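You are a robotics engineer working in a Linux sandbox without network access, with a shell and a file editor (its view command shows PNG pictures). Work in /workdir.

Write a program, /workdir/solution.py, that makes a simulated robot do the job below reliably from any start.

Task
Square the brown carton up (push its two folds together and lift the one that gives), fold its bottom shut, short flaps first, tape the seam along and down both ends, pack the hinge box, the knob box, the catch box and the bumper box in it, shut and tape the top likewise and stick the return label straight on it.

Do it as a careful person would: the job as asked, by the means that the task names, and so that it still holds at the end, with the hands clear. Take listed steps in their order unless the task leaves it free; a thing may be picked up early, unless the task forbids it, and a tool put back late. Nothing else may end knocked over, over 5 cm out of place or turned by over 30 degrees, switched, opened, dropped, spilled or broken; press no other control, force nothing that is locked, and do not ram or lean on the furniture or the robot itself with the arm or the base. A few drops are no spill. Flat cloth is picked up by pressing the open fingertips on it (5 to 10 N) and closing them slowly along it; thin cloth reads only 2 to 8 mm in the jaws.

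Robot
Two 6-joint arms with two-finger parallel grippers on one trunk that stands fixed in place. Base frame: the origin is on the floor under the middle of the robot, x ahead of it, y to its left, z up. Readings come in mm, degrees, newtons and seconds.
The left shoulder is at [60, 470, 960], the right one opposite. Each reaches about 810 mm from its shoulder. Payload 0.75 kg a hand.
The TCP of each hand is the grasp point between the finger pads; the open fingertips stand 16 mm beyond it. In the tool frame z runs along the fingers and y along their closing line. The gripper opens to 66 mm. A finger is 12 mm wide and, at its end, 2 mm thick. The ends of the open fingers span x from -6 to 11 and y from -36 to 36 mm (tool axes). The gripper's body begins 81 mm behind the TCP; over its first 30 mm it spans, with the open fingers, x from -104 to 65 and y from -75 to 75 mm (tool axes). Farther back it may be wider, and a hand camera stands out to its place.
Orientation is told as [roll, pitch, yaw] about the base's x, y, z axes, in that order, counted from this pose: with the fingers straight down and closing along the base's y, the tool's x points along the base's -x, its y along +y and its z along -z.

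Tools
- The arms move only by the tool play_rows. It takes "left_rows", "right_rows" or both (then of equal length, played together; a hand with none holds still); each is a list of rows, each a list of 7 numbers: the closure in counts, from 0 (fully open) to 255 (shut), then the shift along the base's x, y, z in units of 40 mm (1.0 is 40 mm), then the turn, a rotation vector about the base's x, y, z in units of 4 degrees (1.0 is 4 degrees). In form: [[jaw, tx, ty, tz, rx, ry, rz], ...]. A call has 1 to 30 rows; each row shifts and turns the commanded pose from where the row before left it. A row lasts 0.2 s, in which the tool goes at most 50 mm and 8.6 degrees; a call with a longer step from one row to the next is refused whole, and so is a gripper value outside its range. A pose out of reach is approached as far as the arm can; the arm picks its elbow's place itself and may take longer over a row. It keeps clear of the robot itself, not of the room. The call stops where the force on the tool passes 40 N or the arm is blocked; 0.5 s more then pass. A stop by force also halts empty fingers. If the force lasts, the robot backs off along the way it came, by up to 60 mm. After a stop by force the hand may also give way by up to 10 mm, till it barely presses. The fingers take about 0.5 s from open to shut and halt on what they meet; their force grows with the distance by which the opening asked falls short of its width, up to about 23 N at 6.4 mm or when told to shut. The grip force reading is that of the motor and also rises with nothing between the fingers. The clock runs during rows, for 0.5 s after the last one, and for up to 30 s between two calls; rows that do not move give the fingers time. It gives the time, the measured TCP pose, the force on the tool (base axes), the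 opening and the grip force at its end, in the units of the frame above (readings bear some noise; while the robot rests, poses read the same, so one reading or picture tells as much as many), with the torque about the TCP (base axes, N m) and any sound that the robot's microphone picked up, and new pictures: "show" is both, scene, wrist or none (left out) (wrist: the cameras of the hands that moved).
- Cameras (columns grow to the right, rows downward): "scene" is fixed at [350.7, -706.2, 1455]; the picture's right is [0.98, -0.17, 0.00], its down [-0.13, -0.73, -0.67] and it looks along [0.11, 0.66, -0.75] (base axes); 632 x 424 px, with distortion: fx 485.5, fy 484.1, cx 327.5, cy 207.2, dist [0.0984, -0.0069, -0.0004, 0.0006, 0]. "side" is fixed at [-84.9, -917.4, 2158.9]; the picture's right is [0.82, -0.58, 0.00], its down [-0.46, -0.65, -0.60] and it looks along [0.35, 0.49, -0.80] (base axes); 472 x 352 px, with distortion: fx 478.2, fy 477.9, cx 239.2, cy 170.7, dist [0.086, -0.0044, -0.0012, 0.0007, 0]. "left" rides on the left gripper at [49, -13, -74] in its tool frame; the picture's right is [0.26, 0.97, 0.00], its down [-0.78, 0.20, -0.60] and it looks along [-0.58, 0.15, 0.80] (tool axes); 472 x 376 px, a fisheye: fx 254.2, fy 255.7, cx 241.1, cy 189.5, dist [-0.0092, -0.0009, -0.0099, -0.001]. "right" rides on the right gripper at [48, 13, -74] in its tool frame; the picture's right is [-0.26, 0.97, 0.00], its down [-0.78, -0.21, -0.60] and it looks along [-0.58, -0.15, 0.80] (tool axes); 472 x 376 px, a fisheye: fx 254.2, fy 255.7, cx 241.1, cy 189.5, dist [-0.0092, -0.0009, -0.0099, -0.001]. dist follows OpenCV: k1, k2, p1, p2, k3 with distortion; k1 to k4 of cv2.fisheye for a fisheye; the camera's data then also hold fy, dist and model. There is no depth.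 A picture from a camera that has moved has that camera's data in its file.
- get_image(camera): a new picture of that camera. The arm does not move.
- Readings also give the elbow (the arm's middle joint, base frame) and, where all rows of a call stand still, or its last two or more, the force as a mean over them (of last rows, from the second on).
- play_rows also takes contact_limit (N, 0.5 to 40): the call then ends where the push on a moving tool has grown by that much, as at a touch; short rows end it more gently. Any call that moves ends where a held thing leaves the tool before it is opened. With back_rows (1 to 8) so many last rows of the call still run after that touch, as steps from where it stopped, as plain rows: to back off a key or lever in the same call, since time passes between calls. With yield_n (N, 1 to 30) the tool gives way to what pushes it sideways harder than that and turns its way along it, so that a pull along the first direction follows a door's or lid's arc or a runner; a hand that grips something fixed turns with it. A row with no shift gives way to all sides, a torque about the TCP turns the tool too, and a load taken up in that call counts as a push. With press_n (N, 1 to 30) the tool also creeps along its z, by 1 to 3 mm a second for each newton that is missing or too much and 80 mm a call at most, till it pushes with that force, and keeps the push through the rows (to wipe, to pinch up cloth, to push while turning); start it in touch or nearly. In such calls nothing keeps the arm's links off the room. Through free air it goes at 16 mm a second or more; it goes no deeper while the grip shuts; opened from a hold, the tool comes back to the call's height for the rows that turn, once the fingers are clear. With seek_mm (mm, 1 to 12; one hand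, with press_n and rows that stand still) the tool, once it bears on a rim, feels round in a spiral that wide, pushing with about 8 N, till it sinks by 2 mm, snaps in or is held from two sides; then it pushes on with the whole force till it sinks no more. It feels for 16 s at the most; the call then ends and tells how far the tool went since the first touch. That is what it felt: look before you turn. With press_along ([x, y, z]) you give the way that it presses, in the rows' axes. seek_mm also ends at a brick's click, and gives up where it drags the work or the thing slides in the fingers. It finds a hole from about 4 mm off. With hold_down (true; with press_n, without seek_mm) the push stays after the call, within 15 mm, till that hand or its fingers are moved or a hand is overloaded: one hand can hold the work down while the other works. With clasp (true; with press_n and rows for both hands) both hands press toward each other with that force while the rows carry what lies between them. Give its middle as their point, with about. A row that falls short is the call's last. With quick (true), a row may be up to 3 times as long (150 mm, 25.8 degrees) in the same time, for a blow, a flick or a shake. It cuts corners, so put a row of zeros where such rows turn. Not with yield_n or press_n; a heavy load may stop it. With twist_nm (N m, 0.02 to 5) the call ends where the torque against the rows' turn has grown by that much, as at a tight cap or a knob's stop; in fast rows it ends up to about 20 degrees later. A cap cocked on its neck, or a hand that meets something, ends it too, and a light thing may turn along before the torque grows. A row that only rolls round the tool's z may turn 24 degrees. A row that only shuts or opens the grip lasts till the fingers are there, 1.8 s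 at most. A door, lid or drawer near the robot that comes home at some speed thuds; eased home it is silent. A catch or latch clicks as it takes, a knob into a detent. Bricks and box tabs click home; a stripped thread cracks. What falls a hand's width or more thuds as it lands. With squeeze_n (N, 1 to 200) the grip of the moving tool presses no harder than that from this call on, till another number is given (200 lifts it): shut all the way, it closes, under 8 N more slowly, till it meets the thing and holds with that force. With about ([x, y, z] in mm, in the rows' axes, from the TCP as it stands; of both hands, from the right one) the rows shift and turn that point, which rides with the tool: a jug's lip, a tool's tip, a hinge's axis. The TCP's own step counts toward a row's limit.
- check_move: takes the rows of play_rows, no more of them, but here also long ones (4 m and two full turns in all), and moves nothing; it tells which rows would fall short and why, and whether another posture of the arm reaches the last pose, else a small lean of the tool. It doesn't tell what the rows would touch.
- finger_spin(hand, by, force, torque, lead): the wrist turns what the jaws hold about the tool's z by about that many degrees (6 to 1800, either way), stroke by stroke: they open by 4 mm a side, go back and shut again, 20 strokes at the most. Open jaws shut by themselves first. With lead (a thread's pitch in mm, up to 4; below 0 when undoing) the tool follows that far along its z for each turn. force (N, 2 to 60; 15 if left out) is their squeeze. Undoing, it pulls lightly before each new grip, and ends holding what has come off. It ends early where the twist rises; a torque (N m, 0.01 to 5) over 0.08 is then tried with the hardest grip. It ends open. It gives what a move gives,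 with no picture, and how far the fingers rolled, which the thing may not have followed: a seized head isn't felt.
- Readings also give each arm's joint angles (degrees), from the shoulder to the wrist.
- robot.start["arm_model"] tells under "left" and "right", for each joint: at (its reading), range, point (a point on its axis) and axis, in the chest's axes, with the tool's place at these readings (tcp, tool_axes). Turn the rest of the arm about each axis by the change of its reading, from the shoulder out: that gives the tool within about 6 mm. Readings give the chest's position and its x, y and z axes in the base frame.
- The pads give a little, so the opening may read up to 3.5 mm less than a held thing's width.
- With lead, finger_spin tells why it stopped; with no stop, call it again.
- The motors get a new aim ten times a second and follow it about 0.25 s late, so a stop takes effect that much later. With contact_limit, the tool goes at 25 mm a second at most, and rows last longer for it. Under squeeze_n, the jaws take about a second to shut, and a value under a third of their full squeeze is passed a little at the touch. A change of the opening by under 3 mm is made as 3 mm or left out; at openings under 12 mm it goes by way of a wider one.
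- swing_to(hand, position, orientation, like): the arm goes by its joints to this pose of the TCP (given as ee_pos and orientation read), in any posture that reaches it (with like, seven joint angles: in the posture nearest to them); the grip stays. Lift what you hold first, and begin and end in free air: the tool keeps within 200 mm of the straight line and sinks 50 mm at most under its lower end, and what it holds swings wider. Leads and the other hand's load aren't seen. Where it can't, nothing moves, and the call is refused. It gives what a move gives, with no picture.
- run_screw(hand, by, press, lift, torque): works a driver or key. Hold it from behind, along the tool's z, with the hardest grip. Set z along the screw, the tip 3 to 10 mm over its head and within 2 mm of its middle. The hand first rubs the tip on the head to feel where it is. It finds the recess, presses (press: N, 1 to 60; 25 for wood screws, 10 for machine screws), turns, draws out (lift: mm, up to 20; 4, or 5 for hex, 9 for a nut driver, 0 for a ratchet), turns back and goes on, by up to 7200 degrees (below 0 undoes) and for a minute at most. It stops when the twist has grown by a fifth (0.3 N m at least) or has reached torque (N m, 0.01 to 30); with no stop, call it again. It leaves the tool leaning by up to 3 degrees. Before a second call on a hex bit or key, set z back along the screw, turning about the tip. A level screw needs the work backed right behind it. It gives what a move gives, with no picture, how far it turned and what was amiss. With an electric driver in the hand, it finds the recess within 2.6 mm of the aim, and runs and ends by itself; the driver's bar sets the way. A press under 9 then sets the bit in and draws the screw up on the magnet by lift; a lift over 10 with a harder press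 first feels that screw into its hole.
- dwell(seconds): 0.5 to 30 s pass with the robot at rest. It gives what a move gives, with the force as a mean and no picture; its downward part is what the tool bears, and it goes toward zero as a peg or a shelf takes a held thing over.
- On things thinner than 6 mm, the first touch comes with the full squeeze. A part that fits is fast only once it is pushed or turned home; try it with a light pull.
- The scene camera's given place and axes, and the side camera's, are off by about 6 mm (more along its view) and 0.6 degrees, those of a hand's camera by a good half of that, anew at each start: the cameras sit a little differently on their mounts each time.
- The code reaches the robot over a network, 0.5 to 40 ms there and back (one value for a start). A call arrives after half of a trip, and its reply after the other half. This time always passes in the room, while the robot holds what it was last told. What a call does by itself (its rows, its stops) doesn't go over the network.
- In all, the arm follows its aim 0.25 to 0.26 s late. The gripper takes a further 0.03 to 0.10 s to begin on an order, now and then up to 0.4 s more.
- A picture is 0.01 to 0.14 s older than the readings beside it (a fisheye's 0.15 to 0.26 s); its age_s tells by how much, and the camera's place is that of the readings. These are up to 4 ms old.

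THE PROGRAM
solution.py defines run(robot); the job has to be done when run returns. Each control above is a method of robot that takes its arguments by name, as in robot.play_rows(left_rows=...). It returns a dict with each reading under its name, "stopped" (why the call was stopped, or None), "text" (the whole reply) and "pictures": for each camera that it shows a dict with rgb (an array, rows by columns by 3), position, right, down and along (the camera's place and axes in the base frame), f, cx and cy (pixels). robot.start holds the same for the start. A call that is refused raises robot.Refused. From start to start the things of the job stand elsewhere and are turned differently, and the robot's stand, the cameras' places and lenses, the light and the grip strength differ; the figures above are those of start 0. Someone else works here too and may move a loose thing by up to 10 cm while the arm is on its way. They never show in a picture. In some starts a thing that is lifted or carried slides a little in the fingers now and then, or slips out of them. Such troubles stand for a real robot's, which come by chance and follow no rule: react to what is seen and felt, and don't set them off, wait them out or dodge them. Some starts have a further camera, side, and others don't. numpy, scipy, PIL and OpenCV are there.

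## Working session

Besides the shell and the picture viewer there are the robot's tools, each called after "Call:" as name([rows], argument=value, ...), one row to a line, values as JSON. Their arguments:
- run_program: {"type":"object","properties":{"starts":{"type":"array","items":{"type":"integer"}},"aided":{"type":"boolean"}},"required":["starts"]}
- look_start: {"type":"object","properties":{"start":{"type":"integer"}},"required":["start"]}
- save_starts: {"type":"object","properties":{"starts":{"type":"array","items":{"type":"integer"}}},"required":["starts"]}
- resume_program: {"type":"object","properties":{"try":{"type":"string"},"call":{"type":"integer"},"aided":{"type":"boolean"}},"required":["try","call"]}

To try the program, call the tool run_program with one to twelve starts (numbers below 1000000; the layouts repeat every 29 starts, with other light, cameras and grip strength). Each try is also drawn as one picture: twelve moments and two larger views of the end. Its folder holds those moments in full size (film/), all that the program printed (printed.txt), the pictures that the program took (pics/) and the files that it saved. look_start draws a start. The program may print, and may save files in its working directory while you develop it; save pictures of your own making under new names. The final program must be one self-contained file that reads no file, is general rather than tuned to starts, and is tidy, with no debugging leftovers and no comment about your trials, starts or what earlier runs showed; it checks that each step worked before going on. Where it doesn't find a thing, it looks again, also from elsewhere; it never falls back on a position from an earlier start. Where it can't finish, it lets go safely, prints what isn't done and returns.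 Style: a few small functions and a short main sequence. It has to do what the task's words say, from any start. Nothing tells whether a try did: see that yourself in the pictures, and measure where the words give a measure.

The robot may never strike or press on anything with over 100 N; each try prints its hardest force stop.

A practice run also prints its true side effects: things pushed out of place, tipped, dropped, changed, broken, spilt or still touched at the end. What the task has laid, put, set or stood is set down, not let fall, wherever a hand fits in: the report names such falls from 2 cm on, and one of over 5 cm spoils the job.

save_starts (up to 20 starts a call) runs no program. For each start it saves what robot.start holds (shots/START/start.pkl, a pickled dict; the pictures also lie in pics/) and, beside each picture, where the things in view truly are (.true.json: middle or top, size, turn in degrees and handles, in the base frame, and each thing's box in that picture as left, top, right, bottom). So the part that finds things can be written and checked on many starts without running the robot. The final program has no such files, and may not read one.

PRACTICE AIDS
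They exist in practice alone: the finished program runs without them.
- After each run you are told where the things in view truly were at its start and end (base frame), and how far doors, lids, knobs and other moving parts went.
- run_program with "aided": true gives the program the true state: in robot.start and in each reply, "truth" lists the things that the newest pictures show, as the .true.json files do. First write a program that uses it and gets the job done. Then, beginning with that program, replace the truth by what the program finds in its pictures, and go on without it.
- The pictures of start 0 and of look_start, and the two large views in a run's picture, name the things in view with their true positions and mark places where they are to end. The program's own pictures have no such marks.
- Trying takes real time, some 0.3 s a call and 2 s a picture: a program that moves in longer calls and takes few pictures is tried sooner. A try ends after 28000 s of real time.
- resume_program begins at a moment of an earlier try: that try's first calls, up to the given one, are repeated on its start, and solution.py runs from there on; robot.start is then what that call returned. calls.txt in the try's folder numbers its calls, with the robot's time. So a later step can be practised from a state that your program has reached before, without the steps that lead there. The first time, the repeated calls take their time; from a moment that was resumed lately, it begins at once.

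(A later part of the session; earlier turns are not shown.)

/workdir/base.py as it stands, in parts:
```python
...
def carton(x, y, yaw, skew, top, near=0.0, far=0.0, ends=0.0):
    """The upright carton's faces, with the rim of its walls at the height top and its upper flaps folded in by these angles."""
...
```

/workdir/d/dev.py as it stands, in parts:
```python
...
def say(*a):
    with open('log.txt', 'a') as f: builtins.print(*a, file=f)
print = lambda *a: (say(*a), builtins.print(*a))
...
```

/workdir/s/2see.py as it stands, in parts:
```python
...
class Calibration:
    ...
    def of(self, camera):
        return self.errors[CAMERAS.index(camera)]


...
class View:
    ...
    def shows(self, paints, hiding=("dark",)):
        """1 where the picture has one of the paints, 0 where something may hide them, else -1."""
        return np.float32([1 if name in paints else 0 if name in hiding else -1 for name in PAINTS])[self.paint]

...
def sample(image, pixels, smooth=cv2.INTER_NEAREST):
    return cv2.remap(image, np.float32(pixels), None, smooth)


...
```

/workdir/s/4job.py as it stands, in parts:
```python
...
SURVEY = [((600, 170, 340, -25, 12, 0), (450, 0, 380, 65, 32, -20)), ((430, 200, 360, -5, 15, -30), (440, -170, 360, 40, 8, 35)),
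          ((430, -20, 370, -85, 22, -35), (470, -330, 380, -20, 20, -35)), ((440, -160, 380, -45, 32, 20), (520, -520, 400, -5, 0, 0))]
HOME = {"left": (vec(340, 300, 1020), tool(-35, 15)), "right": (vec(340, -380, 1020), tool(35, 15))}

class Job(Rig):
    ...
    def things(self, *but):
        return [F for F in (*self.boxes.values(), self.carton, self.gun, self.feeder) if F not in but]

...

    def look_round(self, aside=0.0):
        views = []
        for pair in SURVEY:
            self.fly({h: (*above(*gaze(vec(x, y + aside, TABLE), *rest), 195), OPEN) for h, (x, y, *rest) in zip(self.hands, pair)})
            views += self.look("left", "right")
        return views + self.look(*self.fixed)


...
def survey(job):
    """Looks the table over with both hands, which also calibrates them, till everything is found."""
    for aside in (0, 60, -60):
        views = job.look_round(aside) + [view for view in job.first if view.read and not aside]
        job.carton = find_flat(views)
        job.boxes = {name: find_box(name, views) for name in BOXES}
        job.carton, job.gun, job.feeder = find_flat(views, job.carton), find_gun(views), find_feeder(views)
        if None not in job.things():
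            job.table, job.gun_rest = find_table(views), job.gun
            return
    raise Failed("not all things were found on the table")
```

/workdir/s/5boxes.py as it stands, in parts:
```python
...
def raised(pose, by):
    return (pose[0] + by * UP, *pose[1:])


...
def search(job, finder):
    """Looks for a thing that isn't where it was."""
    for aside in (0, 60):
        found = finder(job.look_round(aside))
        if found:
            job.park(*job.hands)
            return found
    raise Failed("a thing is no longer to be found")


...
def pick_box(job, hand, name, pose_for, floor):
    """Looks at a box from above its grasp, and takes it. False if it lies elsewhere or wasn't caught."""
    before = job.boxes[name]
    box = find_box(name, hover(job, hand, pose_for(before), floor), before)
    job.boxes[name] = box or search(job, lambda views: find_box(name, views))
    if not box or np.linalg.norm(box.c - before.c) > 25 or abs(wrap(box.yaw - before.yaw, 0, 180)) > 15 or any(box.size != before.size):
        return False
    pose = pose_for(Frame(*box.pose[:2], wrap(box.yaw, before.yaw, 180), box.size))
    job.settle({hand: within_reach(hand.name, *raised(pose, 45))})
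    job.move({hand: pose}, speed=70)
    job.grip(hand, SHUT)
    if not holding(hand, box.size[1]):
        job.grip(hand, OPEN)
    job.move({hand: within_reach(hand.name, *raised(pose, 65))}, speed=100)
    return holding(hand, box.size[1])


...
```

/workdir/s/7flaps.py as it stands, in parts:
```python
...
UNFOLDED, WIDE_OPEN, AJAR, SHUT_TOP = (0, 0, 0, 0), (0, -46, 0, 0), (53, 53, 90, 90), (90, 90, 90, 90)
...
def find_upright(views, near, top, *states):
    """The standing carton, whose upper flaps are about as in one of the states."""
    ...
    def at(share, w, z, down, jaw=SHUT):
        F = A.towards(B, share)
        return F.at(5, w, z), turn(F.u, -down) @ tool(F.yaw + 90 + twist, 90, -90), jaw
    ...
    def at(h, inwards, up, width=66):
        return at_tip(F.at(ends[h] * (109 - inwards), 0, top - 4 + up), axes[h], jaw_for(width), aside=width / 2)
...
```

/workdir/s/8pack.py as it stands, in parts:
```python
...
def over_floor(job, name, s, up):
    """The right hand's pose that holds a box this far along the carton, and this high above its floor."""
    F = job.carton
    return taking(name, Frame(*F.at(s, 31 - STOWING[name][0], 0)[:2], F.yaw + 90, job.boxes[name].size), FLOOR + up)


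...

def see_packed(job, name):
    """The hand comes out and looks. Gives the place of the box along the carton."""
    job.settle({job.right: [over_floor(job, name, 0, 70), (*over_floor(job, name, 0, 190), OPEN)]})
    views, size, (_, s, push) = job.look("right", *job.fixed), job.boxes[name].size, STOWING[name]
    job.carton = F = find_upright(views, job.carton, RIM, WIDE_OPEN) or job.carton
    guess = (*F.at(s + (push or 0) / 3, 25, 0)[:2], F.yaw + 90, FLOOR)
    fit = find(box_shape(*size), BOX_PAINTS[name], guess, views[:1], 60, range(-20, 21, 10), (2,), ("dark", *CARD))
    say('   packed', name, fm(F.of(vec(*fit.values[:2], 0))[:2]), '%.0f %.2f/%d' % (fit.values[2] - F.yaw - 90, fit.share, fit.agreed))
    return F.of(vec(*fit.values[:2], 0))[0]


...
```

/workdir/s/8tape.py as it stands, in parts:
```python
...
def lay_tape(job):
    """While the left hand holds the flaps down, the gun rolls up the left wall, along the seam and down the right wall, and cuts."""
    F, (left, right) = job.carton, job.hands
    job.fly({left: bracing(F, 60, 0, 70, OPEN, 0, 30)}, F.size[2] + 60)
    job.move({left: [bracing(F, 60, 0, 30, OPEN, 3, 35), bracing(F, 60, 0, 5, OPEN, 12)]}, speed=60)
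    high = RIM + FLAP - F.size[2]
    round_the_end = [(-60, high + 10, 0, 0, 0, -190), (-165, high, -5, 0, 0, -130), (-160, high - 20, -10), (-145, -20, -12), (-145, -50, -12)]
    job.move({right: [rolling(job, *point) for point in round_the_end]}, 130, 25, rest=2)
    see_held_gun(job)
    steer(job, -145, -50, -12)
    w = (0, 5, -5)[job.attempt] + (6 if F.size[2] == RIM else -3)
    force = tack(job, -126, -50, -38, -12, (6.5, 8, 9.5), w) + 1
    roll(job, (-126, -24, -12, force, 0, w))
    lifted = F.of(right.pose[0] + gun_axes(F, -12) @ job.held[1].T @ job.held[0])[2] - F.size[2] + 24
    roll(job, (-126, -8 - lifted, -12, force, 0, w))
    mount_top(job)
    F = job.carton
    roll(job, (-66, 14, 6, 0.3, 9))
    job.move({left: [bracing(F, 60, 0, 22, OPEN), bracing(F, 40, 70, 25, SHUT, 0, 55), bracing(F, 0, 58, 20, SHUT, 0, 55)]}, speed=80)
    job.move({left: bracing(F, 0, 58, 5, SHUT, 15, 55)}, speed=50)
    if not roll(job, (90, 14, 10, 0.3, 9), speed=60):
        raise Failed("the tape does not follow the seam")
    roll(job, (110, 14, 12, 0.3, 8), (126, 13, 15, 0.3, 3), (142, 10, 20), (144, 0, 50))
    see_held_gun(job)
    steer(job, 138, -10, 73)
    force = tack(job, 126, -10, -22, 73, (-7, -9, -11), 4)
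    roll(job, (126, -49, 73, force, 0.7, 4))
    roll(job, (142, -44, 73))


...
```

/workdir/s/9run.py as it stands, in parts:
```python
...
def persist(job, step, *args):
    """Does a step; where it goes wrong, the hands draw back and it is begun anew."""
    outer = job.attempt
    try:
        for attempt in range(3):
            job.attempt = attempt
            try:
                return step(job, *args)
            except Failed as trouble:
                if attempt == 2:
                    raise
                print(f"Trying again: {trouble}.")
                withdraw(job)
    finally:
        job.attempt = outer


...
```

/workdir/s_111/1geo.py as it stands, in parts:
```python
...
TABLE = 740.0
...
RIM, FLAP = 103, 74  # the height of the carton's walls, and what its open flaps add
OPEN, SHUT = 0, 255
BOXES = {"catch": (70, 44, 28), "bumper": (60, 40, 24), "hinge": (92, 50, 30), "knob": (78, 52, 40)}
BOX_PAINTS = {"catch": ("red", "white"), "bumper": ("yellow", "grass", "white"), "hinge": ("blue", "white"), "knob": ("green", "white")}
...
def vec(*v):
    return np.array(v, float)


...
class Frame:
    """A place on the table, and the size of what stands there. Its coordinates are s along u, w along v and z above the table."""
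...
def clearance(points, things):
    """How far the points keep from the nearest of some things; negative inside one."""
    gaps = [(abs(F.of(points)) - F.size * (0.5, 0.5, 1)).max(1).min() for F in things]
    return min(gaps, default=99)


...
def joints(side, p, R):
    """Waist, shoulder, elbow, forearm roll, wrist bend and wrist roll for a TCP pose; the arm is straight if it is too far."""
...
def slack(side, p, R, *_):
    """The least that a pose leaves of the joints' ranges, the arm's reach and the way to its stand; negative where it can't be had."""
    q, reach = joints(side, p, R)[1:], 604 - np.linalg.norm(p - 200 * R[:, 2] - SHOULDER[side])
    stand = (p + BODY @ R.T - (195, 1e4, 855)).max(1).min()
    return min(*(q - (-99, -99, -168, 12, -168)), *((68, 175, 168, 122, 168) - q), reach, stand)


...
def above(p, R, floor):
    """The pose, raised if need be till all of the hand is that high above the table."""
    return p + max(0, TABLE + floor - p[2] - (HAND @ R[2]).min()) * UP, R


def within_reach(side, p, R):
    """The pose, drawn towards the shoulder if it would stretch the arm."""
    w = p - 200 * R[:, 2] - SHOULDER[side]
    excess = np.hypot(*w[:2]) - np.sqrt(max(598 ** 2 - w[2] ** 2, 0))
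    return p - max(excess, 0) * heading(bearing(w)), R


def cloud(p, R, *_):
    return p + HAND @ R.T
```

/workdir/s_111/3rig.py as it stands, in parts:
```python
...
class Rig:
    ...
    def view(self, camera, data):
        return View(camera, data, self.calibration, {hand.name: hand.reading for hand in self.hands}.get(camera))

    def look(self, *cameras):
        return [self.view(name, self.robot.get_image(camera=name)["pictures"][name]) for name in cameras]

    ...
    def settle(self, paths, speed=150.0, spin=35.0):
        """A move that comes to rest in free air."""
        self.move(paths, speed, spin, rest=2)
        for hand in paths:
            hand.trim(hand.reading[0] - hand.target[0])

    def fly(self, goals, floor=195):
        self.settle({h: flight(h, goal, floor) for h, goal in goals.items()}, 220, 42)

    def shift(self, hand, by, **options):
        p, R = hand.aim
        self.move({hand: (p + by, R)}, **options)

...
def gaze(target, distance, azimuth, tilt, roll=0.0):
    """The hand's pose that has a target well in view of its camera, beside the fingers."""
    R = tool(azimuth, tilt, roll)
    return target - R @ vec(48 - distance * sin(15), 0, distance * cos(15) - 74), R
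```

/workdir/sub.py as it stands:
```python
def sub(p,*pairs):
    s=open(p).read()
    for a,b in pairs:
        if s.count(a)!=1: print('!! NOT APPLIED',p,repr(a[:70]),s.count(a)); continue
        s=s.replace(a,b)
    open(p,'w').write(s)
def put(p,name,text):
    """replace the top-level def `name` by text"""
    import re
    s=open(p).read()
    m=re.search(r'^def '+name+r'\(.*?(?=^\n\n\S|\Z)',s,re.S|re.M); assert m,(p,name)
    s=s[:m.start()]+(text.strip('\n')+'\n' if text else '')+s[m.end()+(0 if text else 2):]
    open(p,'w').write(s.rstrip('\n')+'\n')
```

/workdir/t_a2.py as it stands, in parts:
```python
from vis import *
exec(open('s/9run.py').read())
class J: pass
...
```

```bash
cd /workdir; ls runs/111_start9/pics | awk -F_ '$1>340 && $1<470' | grep png | tr '\n' ' '; grep -n 'packed' runs/111_start9/printed.txt; cat mont.py; cat d/dev.py
```

```text
344_right.png 345_scene.png 346_side.png 358_right.png 359_scene.png 360_side.png 363_left.png 375_right.png 381_right.png 382_scene.png 383_side.png 392_right.png 393_scene.png 394_side.png 397_left.png 408_right.png 415_right.png 416_scene.png 417_side.png 429_right.png 430_scene.png 431_side.png 434_left.png 445_right.png 452_right.png 453_scene.png 454_side.png 461_right.png 462_scene.png 463_side.png 465_left.png 466_right.png 467_scene.png 468_side.png 1:The carton is packed, taped and labelled.
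import sys,cv2,numpy as np,glob
# mont.py out cols scale files...   (hand pictures are turned upright)
out,cols,sc=sys.argv[1],int(sys.argv[2]),float(sys.argv[3]); fs=sys.argv[4:]
ims=[]
for f in fs:
    im=cv2.imread(f)
    if im is None: continue
    if 'left' in f.split('/')[-1] or 'right' in f.split('/')[-1]: im=cv2.rotate(im,cv2.ROTATE_180)
    im=cv2.resize(im,None,fx=sc,fy=sc,interpolation=cv2.INTER_CUBIC if sc>1 else cv2.INTER_AREA)
    cv2.putText(im,f.split('/')[-1][:-4],(3,14),0,0.5,(0,0,0),3);cv2.putText(im,f.split('/')[-1][:-4],(3,14),0,0.5,(0,255,255),1)
    ims.append(im)
H=max(i.shape[0] for i in ims);W=max(i.shape[1] for i in ims)
ims=[cv2.copyMakeBorder(i,0,H-i.shape[0],0,W-i.shape[1],0) for i in ims]
while len(ims)%cols: ims.append(ims[0]*0)
cv2.imwrite(out,np.vstack([np.hstack(ims[i:i+cols]) for i in range(0,len(ims),cols)]))


# ================================================================ dev only
import builtins, json, pickle, io, base64, zlib, time, sys
np.set_printoptions(precision=0, suppress=True, linewidth=200)
def say(*a):
    with open('log.txt', 'a') as f: builtins.print(*a, file=f)
print = lambda *a: (say(*a), builtins.print(*a))
def fm(v, d=0): return ','.join(f'{x:.{d}f}' for x in v)
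CALLS, NOW, KNOWN, LAST, RESUME = [0], {}, {}, {}, None
def take_truth(r):
    if 'truth' in r:
        NOW.clear(); NOW.update({t['name'].replace('brown carton ', ''): t for t in r['truth']}); KNOWN.update(NOW)
class Spy:
    def __init__(s, robot): s._r = robot; s.start = robot.start; s.Refused = robot.Refused; take_truth(robot.start)
    def __getattr__(s, n):
        f = getattr(s._r, n)
        def g(**k):
            r = f(**k); CALLS[0] += 1; take_truth(r); LAST.update(r)
            fr = sys._getframe(1); where = []
            while fr and len(where) < 3:
                c = fr.f_code
                if c.co_filename == g.__code__.co_filename and c.co_name not in ('move', 'look', '<listcomp>', 'w', 'fly', 'shift', 'grip', 'wait', '<lambda>', '_checked', 'settle'): where.append(f'{c.co_name}:{fr.f_lineno - c.co_firstlineno}')
                fr = fr.f_back
            if r.get('stopped'): say(f'  #{CALLS[0]} STOP', where[:2], str(r['stopped'])[:130])
            extra = {key: str(r[key])[:200] for key in r if not key.startswith(('left_', 'right_', 'chest', 'left joints', 'right joints', 'stop')) and key not in ('taken', 'text', 'time_s', 'truth', 'pictures')}
            if extra and set(extra) != {'heard'} or extra and extra['heard'].replace('rip', '').strip(', '): say(f'  #{CALLS[0]}', where[0], extra)
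            if 'out of reach' in r.get('text', '') and n == 'play_rows': say('  REACH', where[:2], r['left_joint angles'], r['right_joint angles'])
            rig = LAST.get('rig')
            with open('truth.jsonl', 'a') as fh:
                fh.write(json.dumps({'call': CALLS[0], 'fn': n, 'where': where, 'cam': k.get('camera'), 'hands': [a[0] for a in k if a.endswith('_rows')], 'stopped': r.get('stopped'), 'heard': r.get('heard'), 'truth': r.get('truth'),
                    **({'cal': rig.calibration.errors[:2, 6:].tolist(), 'target': [h.target[0].tolist() for h in rig.hands]} if rig else {}),
                    **{a: r[a] for a in r if a.endswith(('ee_pos', 'orientation', 'angles', 'force', 'width', 'torque', 'time_s'))}}) + '\n')
            return r
        return g
class Pk(pickle.Pickler):
    def persistent_id(s, o):
        if isinstance(o, Spy): return 'robot'
        if isinstance(o, type) and globals().get(o.__name__) is o and o.__module__ == Frame.__module__: return o.__name__
def dumps(o):
    b = io.BytesIO(); Pk(b, 4).dump(o); return zlib.compress(b.getvalue(), 1)
def loads(b, robot=None):
    u = type('U', (pickle.Unpickler,), {'persistent_load': lambda s, n: robot if n == 'robot' else globals()[n]})
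    return u(io.BytesIO(zlib.decompress(b))).load()
View.__getstate__ = lambda s: {k: v for k, v in s.__dict__.items() if k != 'rgb'}
View.__setstate__ = lambda s, d: (s.__dict__.update(d), setattr(s, 'rgb', np.float32(d['data']['rgb'])))[0]
def mark(rig, tag):
    first, rig.first = rig.first, []
    open(f'ck_{CALLS[0]}.bin', 'wb').write(dumps((rig, CALLS[0], KNOWN))); rig.first = first
    say(f'[{tag}] #{CALLS[0]} t={LAST.get("time_s", 0):.0f}', state())
def state(T=None):
    T = NOW if T is None else T; s = ''
    for n in sorted(T):
        t = T[n]
        if 'now' in t and abs(t['now']) > 1.5 and n != 'back wall' and not (n == 'right wall' and 'left wall' in T): s += ' ' + ''.join(w[0] for w in n.replace('back', 'K').split()) + f"={t['now']:.0f}"
    for n in ('brown carton', 'inside'):
        if n in T: t = T[n]; s += f" {n[-6:]}:{fm(t.get('centre', t.get('top')))} y{t['yaw']:.0f}" + (f" t{t['tilt']}" if t.get('tilt') else '')
    return s
def begin(robot):
    spy = Spy(robot)
    if RESUME:
        rig, CALLS[0], known = loads(base64.b64decode(RESUME), spy); KNOWN.update({**known, **NOW})
    else: rig = globals().get('Job', Rig)(spy)
    LAST['rig'] = rig
    return rig
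def watch(*names):
    for name in names:
        def wrapper(f, name=name):
            def w(rig, *a, **k):
                try: return f(rig, *a, **k)
                except Failed as e: say('  FAILED', name, e); raise
                finally: mark(rig, name + ''.join(' ' + x for x in a if isinstance(x, str)))
            return w
        if name in globals(): globals()[name] = wrapper(globals()[name])
```

```bash
cd /workdir; P=runs/111_start9/pics; python3 mont.py v/a.png 3 1 $P/358_right.png $P/392_right.png $P/429_right.png $P/461_right.png $P/462_scene.png $P/463_side.png
```

```text
(no output)
```

View /workdir/v/a.png

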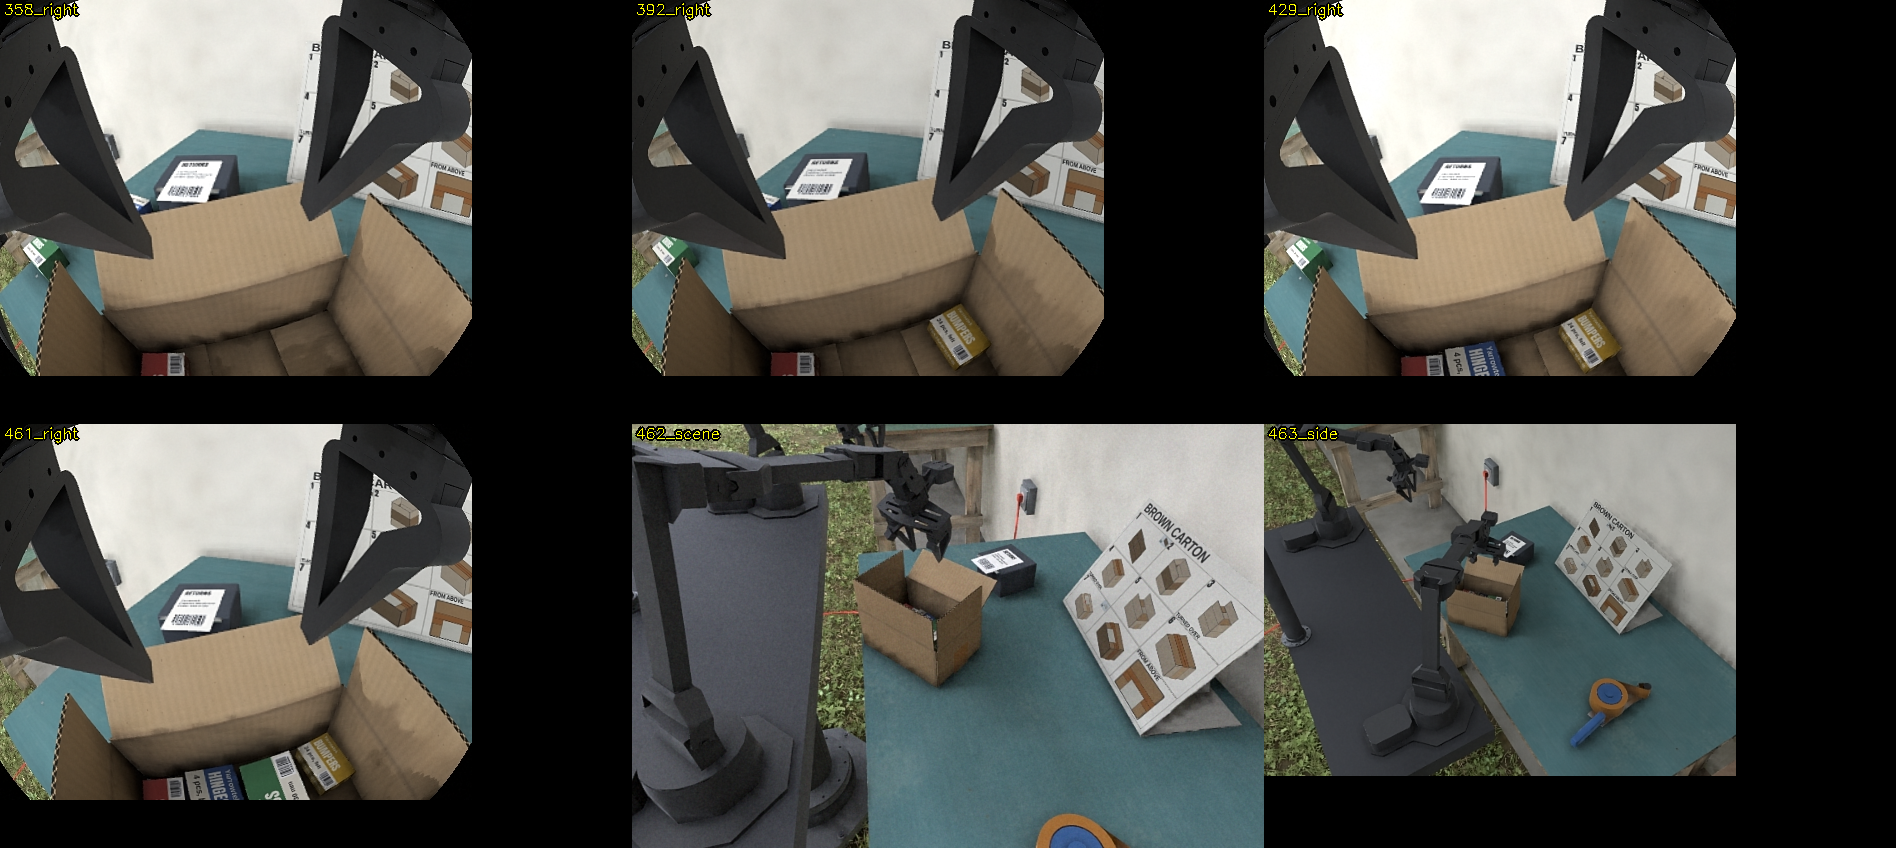

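```bash
cd /workdir; cp -r s s_113; cat sub.py; cat vis.py | head -30; python3 - <<'E'
from vis import *
for sh in ((0,0),(0,60),(0,-60),(-90,-40),(-110,-30),(-40,60),(-70,60)):
    print(sh,[[int(slack(h,*above(*gaze(vec(x+sh[0],y+sh[1],TABLE),*r),195))) for h,(x,y,*r) in zip(('left','right'),pair)] for pair in SURVEY])
F=Frame(395,-145,-50)
for t in (0,-5,5):
    g=gaze(F.at(0,25,20),300,F.yaw+90,t); print(slack('right',*g),F.of(g[0]),joints('right',*g))
E
```

```text
def sub(p,*pairs):
    s=open(p).read()
    for a,b in pairs:
        if s.count(a)!=1: print('!! NOT APPLIED',p,repr(a[:70]),s.count(a)); continue
        s=s.replace(a,b)
    open(p,'w').write(s)
def put(p,name,text):
    """replace the top-level def `name` by text"""
    import re
    s=open(p).read()
    m=re.search(r'^def '+name+r'\(.*?(?=^\n\n\S|\Z)',s,re.S|re.M); assert m,(p,name)
    s=s[:m.start()]+(text.strip('\n')+'\n' if text else '')+s[m.end()+(0 if text else 2):]
    open(p,'w').write(s.rstrip('\n')+'\n')
import glob,json,pickle,time
exec(''.join(open(f).read() for f in sorted(glob.glob('/workdir/s/[0-8]*.py'))))
from geo import loadpic,start
from geo import truth as shot_truth
np.set_printoptions(precision=1,suppress=True,linewidth=200)
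CAM={'left':vec(49,-13,-74),'right':vec(48,13,-74)}
CAX={'left':np.array([[.26,.97,0],[-.78,.2,-.6],[-.58,.15,.8]]),'right':np.array([[-.26,.97,0],[-.78,-.21,-.6],[-.58,-.15,.8]])}
def as_view(n,c,cal):
    c={k:(np.array(x) if isinstance(x,list) else x) for k,x in c.items()}; read=None
    if n in CAM:
        U,_,Vt=np.linalg.svd(np.array([c[k] for k in ('right','down','along')]).T@CAX[n]); R=U@Vt; read=(c['position']-R@CAM[n],R)
    return View(n,c,cal,read)
def load(f,cal): return as_view(f[:-4].split('_')[-1],loadpic(f),cal)
COL=np.uint8([(0,128,128),(30,30,30),(170,120,70),(255,120,0),(255,255,0),(255,0,0),(0,0,255),(0,200,0),(100,130,30),(255,255,255)])
def draw(v,faces,errors=None,paint=False,k=1.5,crop=None):
    im=cv2.resize(COL[v.paint] if paint else np.uint8(v.rgb),None,fx=k,fy=k,interpolation=cv2.INTER_NEAREST if paint else cv2.INTER_CUBIC)
    if faces is not None:
        px=v.pixels(rim(faces),errors).reshape(-1,2)
        for p in px:
            if abs(p).max()<2000: cv2.circle(im,(int((p[0]+.5)*k),int((p[1]+.5)*k)),1 if k>1.2 else 0,(255,0,255),-1)
        if crop:
            c=np.clip(np.median(px,0)*k-crop/2,0,np.maximum(vec(*im.shape[1::-1])-crop,0)).astype(int); im=im[c[1]:c[1]+crop,c[0]:c[0]+crop]
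    return im
def sheet(ims,cols,f='v/a.png'):
    h=max(i.shape[0] for i in ims); w=max(i.shape[1] for i in ims); out=np.zeros((h*-(-len(ims)//cols),w*cols,3),np.uint8)
    for n,i in enumerate(ims): out[n//cols*h:n//cols*h+i.shape[0],n%cols*w:n%cols*w+i.shape[1]]=i
    cv2.imwrite(f,out[:,:,::-1])
def true_flat(T):
    t=T['brown carton back wall']; u=unit(np.cross(UP,t['axis'])); u*=-np.sign(u[1]); c=vec(*t['centre'])-75*u; return vec(*c[:2],bearing(u))
_p=print
(0, 0) [[41, 27], [54, 49], [50, 54], [31, 30]]
(0, 60) [[47, 26], [51, 46], [50, 52], [26, 31]]
(0, -60) [[34, 30], [52, 51], [45, 50], [37, 30]]
(-90, -40) [[52, 25], [52, 51], [45, 41], [36, 34]]
(-110, -30) [[53, 23], [52, 51], [43, 41], [36, 34]]
(-40, 60) [[54, 24], [53, 48], [47, 50], [26, 33]]
(-70, 60) [[52, 22], [52, 49], [46, 48], [27, 34]]
40.006299373104554 [  0.   -4.6 235.8] [44.2 21.3 76.7  0.  82.   4.2]
30.016605027918303 [ -0.   14.3 237.5] [43.9 29.2 63.8  0.3 92.   3.9]
49.27776171074515 [  0.  -23.3 232.4] [44.5 14.5 87.8 -0.4 72.7  4.6]
```

```bash
cd /workdir; python3 - <<'E'
from sub import *
sub('s/4job.py',
('''    def look_round(self, aside=0.0):
        views = []
        for pair in SURVEY:
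            self.fly({h: (*above(*gaze(vec(x, y + aside, TABLE), *rest), 195), OPEN) for h, (x, y, *rest) in zip(self.hands, pair)})''',
'''    def look_round(self, shift):
        views = []
        for pair in SURVEY:
            self.fly({h: (*above(*gaze(vec(x, y, TABLE) + shift, *rest), 195), OPEN) for h, (x, y, *rest) in zip(self.hands, pair)})'''),
('''HOME = {''','''SHIFTS = np.array([(0, 0, 0), (-40, 60, 0), (-100, -40, 0)])  # for looking again from elsewhere
HOME = {'''),
('''    for aside in (0, 60, -60):
        views = job.look_round(aside) + [view for view in job.first if view.read and not aside]''',
'''    for shift in SHIFTS:
        views = job.look_round(shift) + [view for view in job.first if view.read and not shift.any()]'''))
sub('s/5boxes.py',
('''    for aside in (0, 60):
        found = finder(job.look_round(aside))''','''    for shift in SHIFTS:
        found = finder(job.look_round(shift))'''),
('''    job.settle({hand: within_reach(hand.name, *raised(pose, 45))})
''','''    if clearance(cloud(*pose), job.things(box)) < min(clearance(cloud(*pose_for(before)), job.things(box)), 0) - 3:
        return False
    job.settle({hand: within_reach(hand.name, *raised(pose, 45))})
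'''))
sub('s/9run.py',('for attempt in range(3):','for attempt in range(4):'),('if attempt == 2:','if attempt == 3:'))
sub('s/8tape.py',('(0, 5, -5)[job.attempt]','(0, 5, -5, 0)[job.attempt]'))
put('s/8pack.py','see_packed','''
def see_packed(job, name):
    """The hand comes out, and looks whether the box's paint shows inside the carton."""
    F = job.carton
    job.settle({job.right: [over_floor(job, name, 0, 70), (*over_floor(job, name, 0, 190), OPEN), gaze(F.at(0, 25, 20), 300, F.yaw + 90, 0)]})
    views = job.look("right", *job.fixed)
    job.carton = F = find_upright(views, F, RIM, WIDE_OPEN) or F
    pixels = views[0].pixels(np.array([[F.at(s, w, 35) for s in range(-108, 109, 2)] for w in range(-72, 73, 2)]))
    say('   packed', name, *[f"{n[0]}:{4 * (sample(views[0].shows(BOX_PAINTS[n][:1]), pixels) > 0).sum()}" for n in BOXES])
''')
E
./mk.sh e/full.py; cat lg.sh
```

```text
#!/bin/bash
# lg.sh RUNDIRGLOB : compact log
cd /workdir; for D in runs/$1*; do echo "== $D"; sed 's/ [Kflr][bt]f=9[0-9]//g; s/ (the readings are from after the stop)//; s/; the commanded pose is now.*//; s/ inside:.*//; s/the force on the tool passed its limit/force/; s/stopped in //' $D/log.txt | grep -v '^\[step\|^== ' | cut -c1-${W:-150}; grep -A30 Traceback $D/printed.txt | tail -5 | cut -c1-200; ln -sfn /workdir/$D/pics /workdir/P; done
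```

Call:
run_program(starts=[12,13,14,15,16,17,18,19,20,21,22,23], aided=true)

```text
start 12: the program ran to its end; ended at 1158 s after 616 calls; force stops 0; side effects: none; picture: runs/114_start12/film.png
truly, at the start (base frame, mm): hinge box middle [479.0, 29.0, 755.0], turned 161.0 degrees; brown carton inside top [440.0, -138.0, 818.0], turned -108.0 degrees; knob box middle [361.0, 195.0, 760.0], turned -60.0 degrees; catch box middle [299.0, -64.0, 754.0], turned 93.0 degrees; bumper box middle [453.0, 179.0, 752.0], turned 60.0 degrees; return label middle [629.0, 140.0, 815.0], turned -104.0 degrees; brown carton left bottom flap middle [413.0, -93.0, 748.0], turned to 0.0 degrees (shut 90.0, open 0.0); brown carton front bottom flap middle [398.0, -125.0, 742.0], turned to 0.0 degrees (shut 90.0, open 0.0); brown carton back bottom flap middle [353.0, -268.0, 751.0], turned to 0.0 degrees (shut 90.0, open 0.0); brown carton left wall middle [494.0, -118.0, 748.0], turned to 2.0 degrees (shut 90.0, open 0.0); brown carton right bottom flap middle [346.0, -302.0, 744.0], turned to -0.0 degrees (shut 90.0, open 0.0); brown carton back wall middle [437.0, -295.0, 751.0], turned to 178.0 degrees (shut 90.0, open 0.0); label feeder middle [654.0, 134.0, 777.0], turned -104.0 degrees; brown carton right wall middle [427.0, -328.0, 744.0], turned to 2.0 degrees (shut 90.0, open 0.0); brown carton left top flap middle [574.0, -144.0, 748.0], turned to 0.0 degrees (shut 90.0, open 0.0); brown carton back top flap middle [522.0, -322.0, 751.0], turned to 0.0 degrees (shut 90.0, open 0.0)
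truly, at the end (base frame, mm): brown carton middle [457.0, -142.0, 792.0], turned -50.0 degrees; return label middle [432.0, -171.0, 846.0], turned -139.0 degrees; brown carton back top flap middle [371.0, -219.0, 843.0], turned to 89.8 degrees (shut 90.0, open 0.0); brown carton right top flap middle [446.0, -250.0, 839.0], turned to 90.0 degrees (shut 90.0, open 0.0); brown carton back wall middle [341.0, -244.0, 792.0], turned to 91.5 degrees (shut 90.0, open 0.0); brown carton right wall middle [471.0, -279.0, 792.0], turned to 88.5 degrees (shut 90.0, open 0.0); brown carton front top flap middle [428.0, -167.0, 843.0], turned to 90.3 degrees (shut 90.0, open 0.0); brown carton left top flap middle [353.0, -136.0, 839.0], turned to 90.0 degrees (shut 90.0, open 0.0); blue tape gun middle [504.0, -541.0, 769.0], turned 32.0 degrees; brown carton left wall middle [328.0, -107.0, 792.0], turned to 88.5 degrees (shut 90.0, open 0.0); label feeder middle [654.0, 134.0, 777.0], turned -105.0 degrees
truly, parts that move: brown carton left bottom flap turns from 90 (shut) to 0 (open) degrees: 0 at the start, 0 to 159.1 on the way, 89.9 at the end; brown carton front bottom flap turns from 90 (shut) to 0 (open) degrees: 0 at the start, -0.1 to 90.8 on the way, 90 at the end; brown carton back bottom flap turns from 90 (shut) to 0 (open) degrees: 0 at the start, -9.7 to 90.9 on the way, 90 at the end; brown carton left wall turns from 90 (shut) to 0 (open) degrees: 2 at the start, 2 to 135.1 on the way, 88.5 at the end; brown carton right bottom flap turns from 90 (shut) to 0 (open) degrees: -0 at the start, -0 to 157.7 on the way, 89.7 at the end; brown carton back wall turns from 90 (shut) to 0 (open) degrees: 178 at the start, 45 to 178 on the way, 91.5 at the end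; brown carton right wall turns from 90 (shut) to 0 (open) degrees: 2 at the start, 2 to 135.1 on the way, 88.5 at the end; brown carton left top flap turns from 90 (shut) to 0 (open) degrees: 0 at the start, 0 to 146.8 on the way, 90 at the end
Trying again: the tape broke.
The carton is packed, taped and labelled.

start 13: the program ran to its end; ended at 1130 s after 607 calls; force stops 0; side effects: none; picture: runs/114_start13/film.png
truly, at the start (base frame, mm): brown carton middle [518.0, -221.0, 742.0], turned -89.0 degrees; hinge box middle [498.0, 28.0, 755.0], turned -95.0 degrees; brown carton inside top [473.0, -222.0, 818.0], turned -89.0 degrees; knob box middle [372.0, 156.0, 760.0], turned 122.0 degrees; catch box middle [396.0, 14.0, 754.0], turned 169.0 degrees; bumper box middle [597.0, 49.0, 752.0], turned -164.0 degrees; return label middle [544.0, 188.0, 815.0], turned -112.0 degrees; brown carton front bottom flap middle [429.0, -223.0, 742.0], turned to 0.0 degrees (shut 90.0, open 0.0); brown carton back bottom flap middle [432.0, -372.0, 751.0], turned to 0.0 degrees (shut 90.0, open 0.0); brown carton left bottom flap middle [432.0, -187.0, 748.0], turned to 0.0 degrees (shut 90.0, open 0.0); brown carton right bottom flap middle [437.0, -407.0, 744.0], turned to -0.0 degrees (shut 90.0, open 0.0); brown carton back wall middle [521.0, -370.0, 751.0], turned to 178.0 degrees (shut 90.0, open 0.0); brown carton left wall middle [517.0, -185.0, 748.0], turned to 2.0 degrees (shut 90.0, open 0.0); brown carton right wall middle [522.0, -406.0, 744.0], turned to 2.0 degrees (shut 90.0, open 0.0); brown carton front top flap middle [607.0, -219.0, 742.0], turned to 0.0 degrees (shut 90.0, open 0.0); brown carton back top flap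 middle [610.0, -368.0, 751.0], turned to 0.0 degrees (shut 90.0, open 0.0)
truly, at the end (base frame, mm): brown carton middle [454.0, -141.0, 792.0], turned -51.0 degrees; return label middle [433.0, -170.0, 845.0], turned -139.0 degrees; brown carton back top flap middle [369.0, -218.0, 843.0], turned to 89.8 degrees (shut 90.0, open 0.0); brown carton right top flap middle [442.0, -250.0, 839.0], turned to 90.1 degrees (shut 90.0, open 0.0); brown carton back wall middle [339.0, -242.0, 792.0], turned to 92.5 degrees (shut 90.0, open 0.0); brown carton right wall middle [467.0, -279.0, 792.0], turned to 87.5 degrees (shut 90.0, open 0.0); brown carton front top flap middle [425.0, -165.0, 843.0], turned to 90.3 degrees (shut 90.0, open 0.0); brown carton left top flap middle [352.0, -133.0, 839.0], turned to 90.0 degrees (shut 90.0, open 0.0); brown carton left wall middle [326.0, -105.0, 792.0], turned to 87.5 degrees (shut 90.0, open 0.0); label feeder middle [569.0, 178.0, 777.0], turned -112.0 degrees; blue tape gun middle [507.0, -556.0, 769.0], turned 5.0 degrees
truly, parts that move: brown carton front bottom flap turns from 90 (shut) to 0 (open) degrees: 0 at the start, -1.2 to 90.6 on the way, 90 at the end; brown carton back bottom flap turns from 90 (shut) to 0 (open) degrees: 0 at the start, -10 to 90.7 on the way, 90 at the end; brown carton left bottom flap turns from 90 (shut) to 0 (open) degrees: 0 at the start, 0 to 157.5 on the way, 89.7 at the end; brown carton right bottom flap turns from 90 (shut) to 0 (open) degrees: -0 at the start, -0 to 159.2 on the way, 89.7 at the end; brown carton back wall turns from 90 (shut) to 0 (open) degrees: 178 at the start, 45 to 178 on the way, 92.5 at the end; brown carton left wall turns from 90 (shut) to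 0 (open) degrees: 2 at the start, 2 to 135 on the way, 87.5 at the end; brown carton right wall turns from 90 (shut) to 0 (open) degrees: 2 at the start, 2 to 135 on the way, 87.5 at the end; brown carton front top flap turns from 90 (shut) to 0 (open) degrees: 0 at the start, -88.9 to 90.3 on the way, 90.3 at the end
The carton is packed, taped and labelled.

start 14: the program ran to its end; ended at 307 s after 215 calls; force stops 1, the hardest at 41 N; side effects: none; picture: runs/114_start14/film.png
truly, at the start (base frame, mm): brown carton middle [458.0, -8.0, 742.0], turned -94.0 degrees; hinge box middle [306.0, 136.0, 755.0], turned -89.0 degrees; brown carton inside top [413.0, -4.0, 818.0], turned -94.0 degrees; knob box middle [482.0, 251.0, 760.0], turned -111.0 degrees; catch box middle [328.0, 253.0, 754.0], turned -74.0 degrees; bumper box middle [385.0, 160.0, 752.0], turned -125.0 degrees; return label middle [610.0, 182.0, 815.0], turned -94.0 degrees; brown carton front bottom flap middle [369.0, -1.0, 742.0], turned to 0.0 degrees (shut 90.0, open 0.0); brown carton left bottom flap middle [376.0, 34.0, 748.0], turned to 0.0 degrees (shut 90.0, open 0.0); brown carton back bottom flap middle [358.0, -150.0, 751.0], turned to 0.0 degrees (shut 90.0, open 0.0); brown carton left wall middle [460.0, 27.0, 748.0], turned to 2.0 degrees (shut 90.0, open 0.0); brown carton back wall middle [446.0, -157.0, 751.0], turned to 178.0 degrees (shut 90.0, open 0.0); brown carton left top flap middle [545.0, 21.0, 748.0], turned to 0.0 degrees (shut 90.0, open 0.0); brown carton front top flap middle [546.0, -14.0, 742.0], turned to 0.0 degrees (shut 90.0, open 0.0); brown carton back top flap middle [535.0, -164.0, 751.0], turned to 0.0 degrees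 (shut 90.0, open 0.0); label feeder middle [636.0, 181.0, 777.0], turned -94.0 degrees
truly, at the end (base frame, mm): brown carton middle [510.0, -7.0, 742.0], turned -118.0 degrees; hinge box middle [307.0, 352.0, 755.0], turned -90.0 degrees; brown carton inside top [470.0, 14.0, 819.0], turned -118.0 degrees; knob box middle [482.0, 251.0, 760.0], turned -111.0 degrees; catch box middle [328.0, 253.0, 754.0], turned -74.0 degrees; bumper box middle [385.0, 160.0, 752.0], turned -125.0 degrees; return label middle [610.0, 182.0, 815.0], turned -94.0 degrees; brown carton left bottom flap middle [486.0, 130.0, 819.0], turned to 0.3 degrees (shut 90.0, open 0.0); blue tape gun middle [475.0, -443.0, 769.0], turned -9.0 degrees; brown carton back bottom flap middle [429.0, 31.0, 896.0], turned to -0.6 degrees (shut 90.0, open 0.0); brown carton right wall middle [457.0, -108.0, 819.0], turned to 88.5 degrees (shut 90.0, open 0.0); brown carton left wall middle [561.0, 90.0, 819.0], turned to 88.5 degrees (shut 90.0, open 0.0); brown carton right top flap middle [532.0, -147.0, 818.0], turned to -0.0 degrees (shut 90.0, open 0.0); brown carton back wall middle [508.0, -10.0, 895.0], turned to 91.5 degrees (shut 90.0, open 0.0); brown carton right bottom flap middle [382.0, -67.0, 818.0], turned to 1.5 degrees (shut 90.0, open 0.0); brown carton front bottom flap middle [431.0, 34.0, 742.0], turned to -0.0 degrees (shut 90.0, open 0.0)
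truly, parts that move: brown carton front bottom flap turns from 90 (shut) to 0 (open) degrees: 0 at the start, -3.3 to 0.1 on the way, -0 at the end; brown carton left bottom flap turns from 90 (shut) to 0 (open) degrees: 0 at the start, 0 to 0.3 on the way, 0.3 at the end; brown carton back bottom flap turns from 90 (shut) to 0 (open) degrees: 0 at the start, -5.9 to 0 on the way, -0.6 at the end; brown carton left wall turns from 90 (shut) to 0 (open) degrees: 2 at the start, 2 to 135 on the way, 88.5 at the end; brown carton back wall turns from 90 (shut) to 0 (open) degrees: 178 at the start, 45 to 178 on the way, 91.5 at the end; brown carton left top flap turns from 90 (shut) to 0 (open) degrees: 0 at the start, 0 to 0 on the way, 0 at the end; brown carton front top flap turns from 90 (shut) to 0 (open) degrees: 0 at the start, 0 to 0.1 on the way, 0.1 at the end; brown carton back top flap turns from 90 (shut) to 0 (open) degrees: 0 at the start, 0 to 0 on the way, 0 at the end
Trying again: a move was stopped: stopped in row 16 (right hand): the force on the tool passed its limit at 41 N (the readings are from after the stop); the commanded pose is now the measured one.
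Trying again: a thing is no longer to be found.
Trying again: a thing is no longer to be found.
Gave up because a thing is no longer to be found. Not done: square the carton, stand it bottom up, shut and tape the bottom, turn it over, pack the boxes, shut and tape the top, stick the label on.

start 15: the program ran to its end; ended at 1817 s after 926 calls; force stops 0; side effects: none; picture: runs/114_start15/film.png
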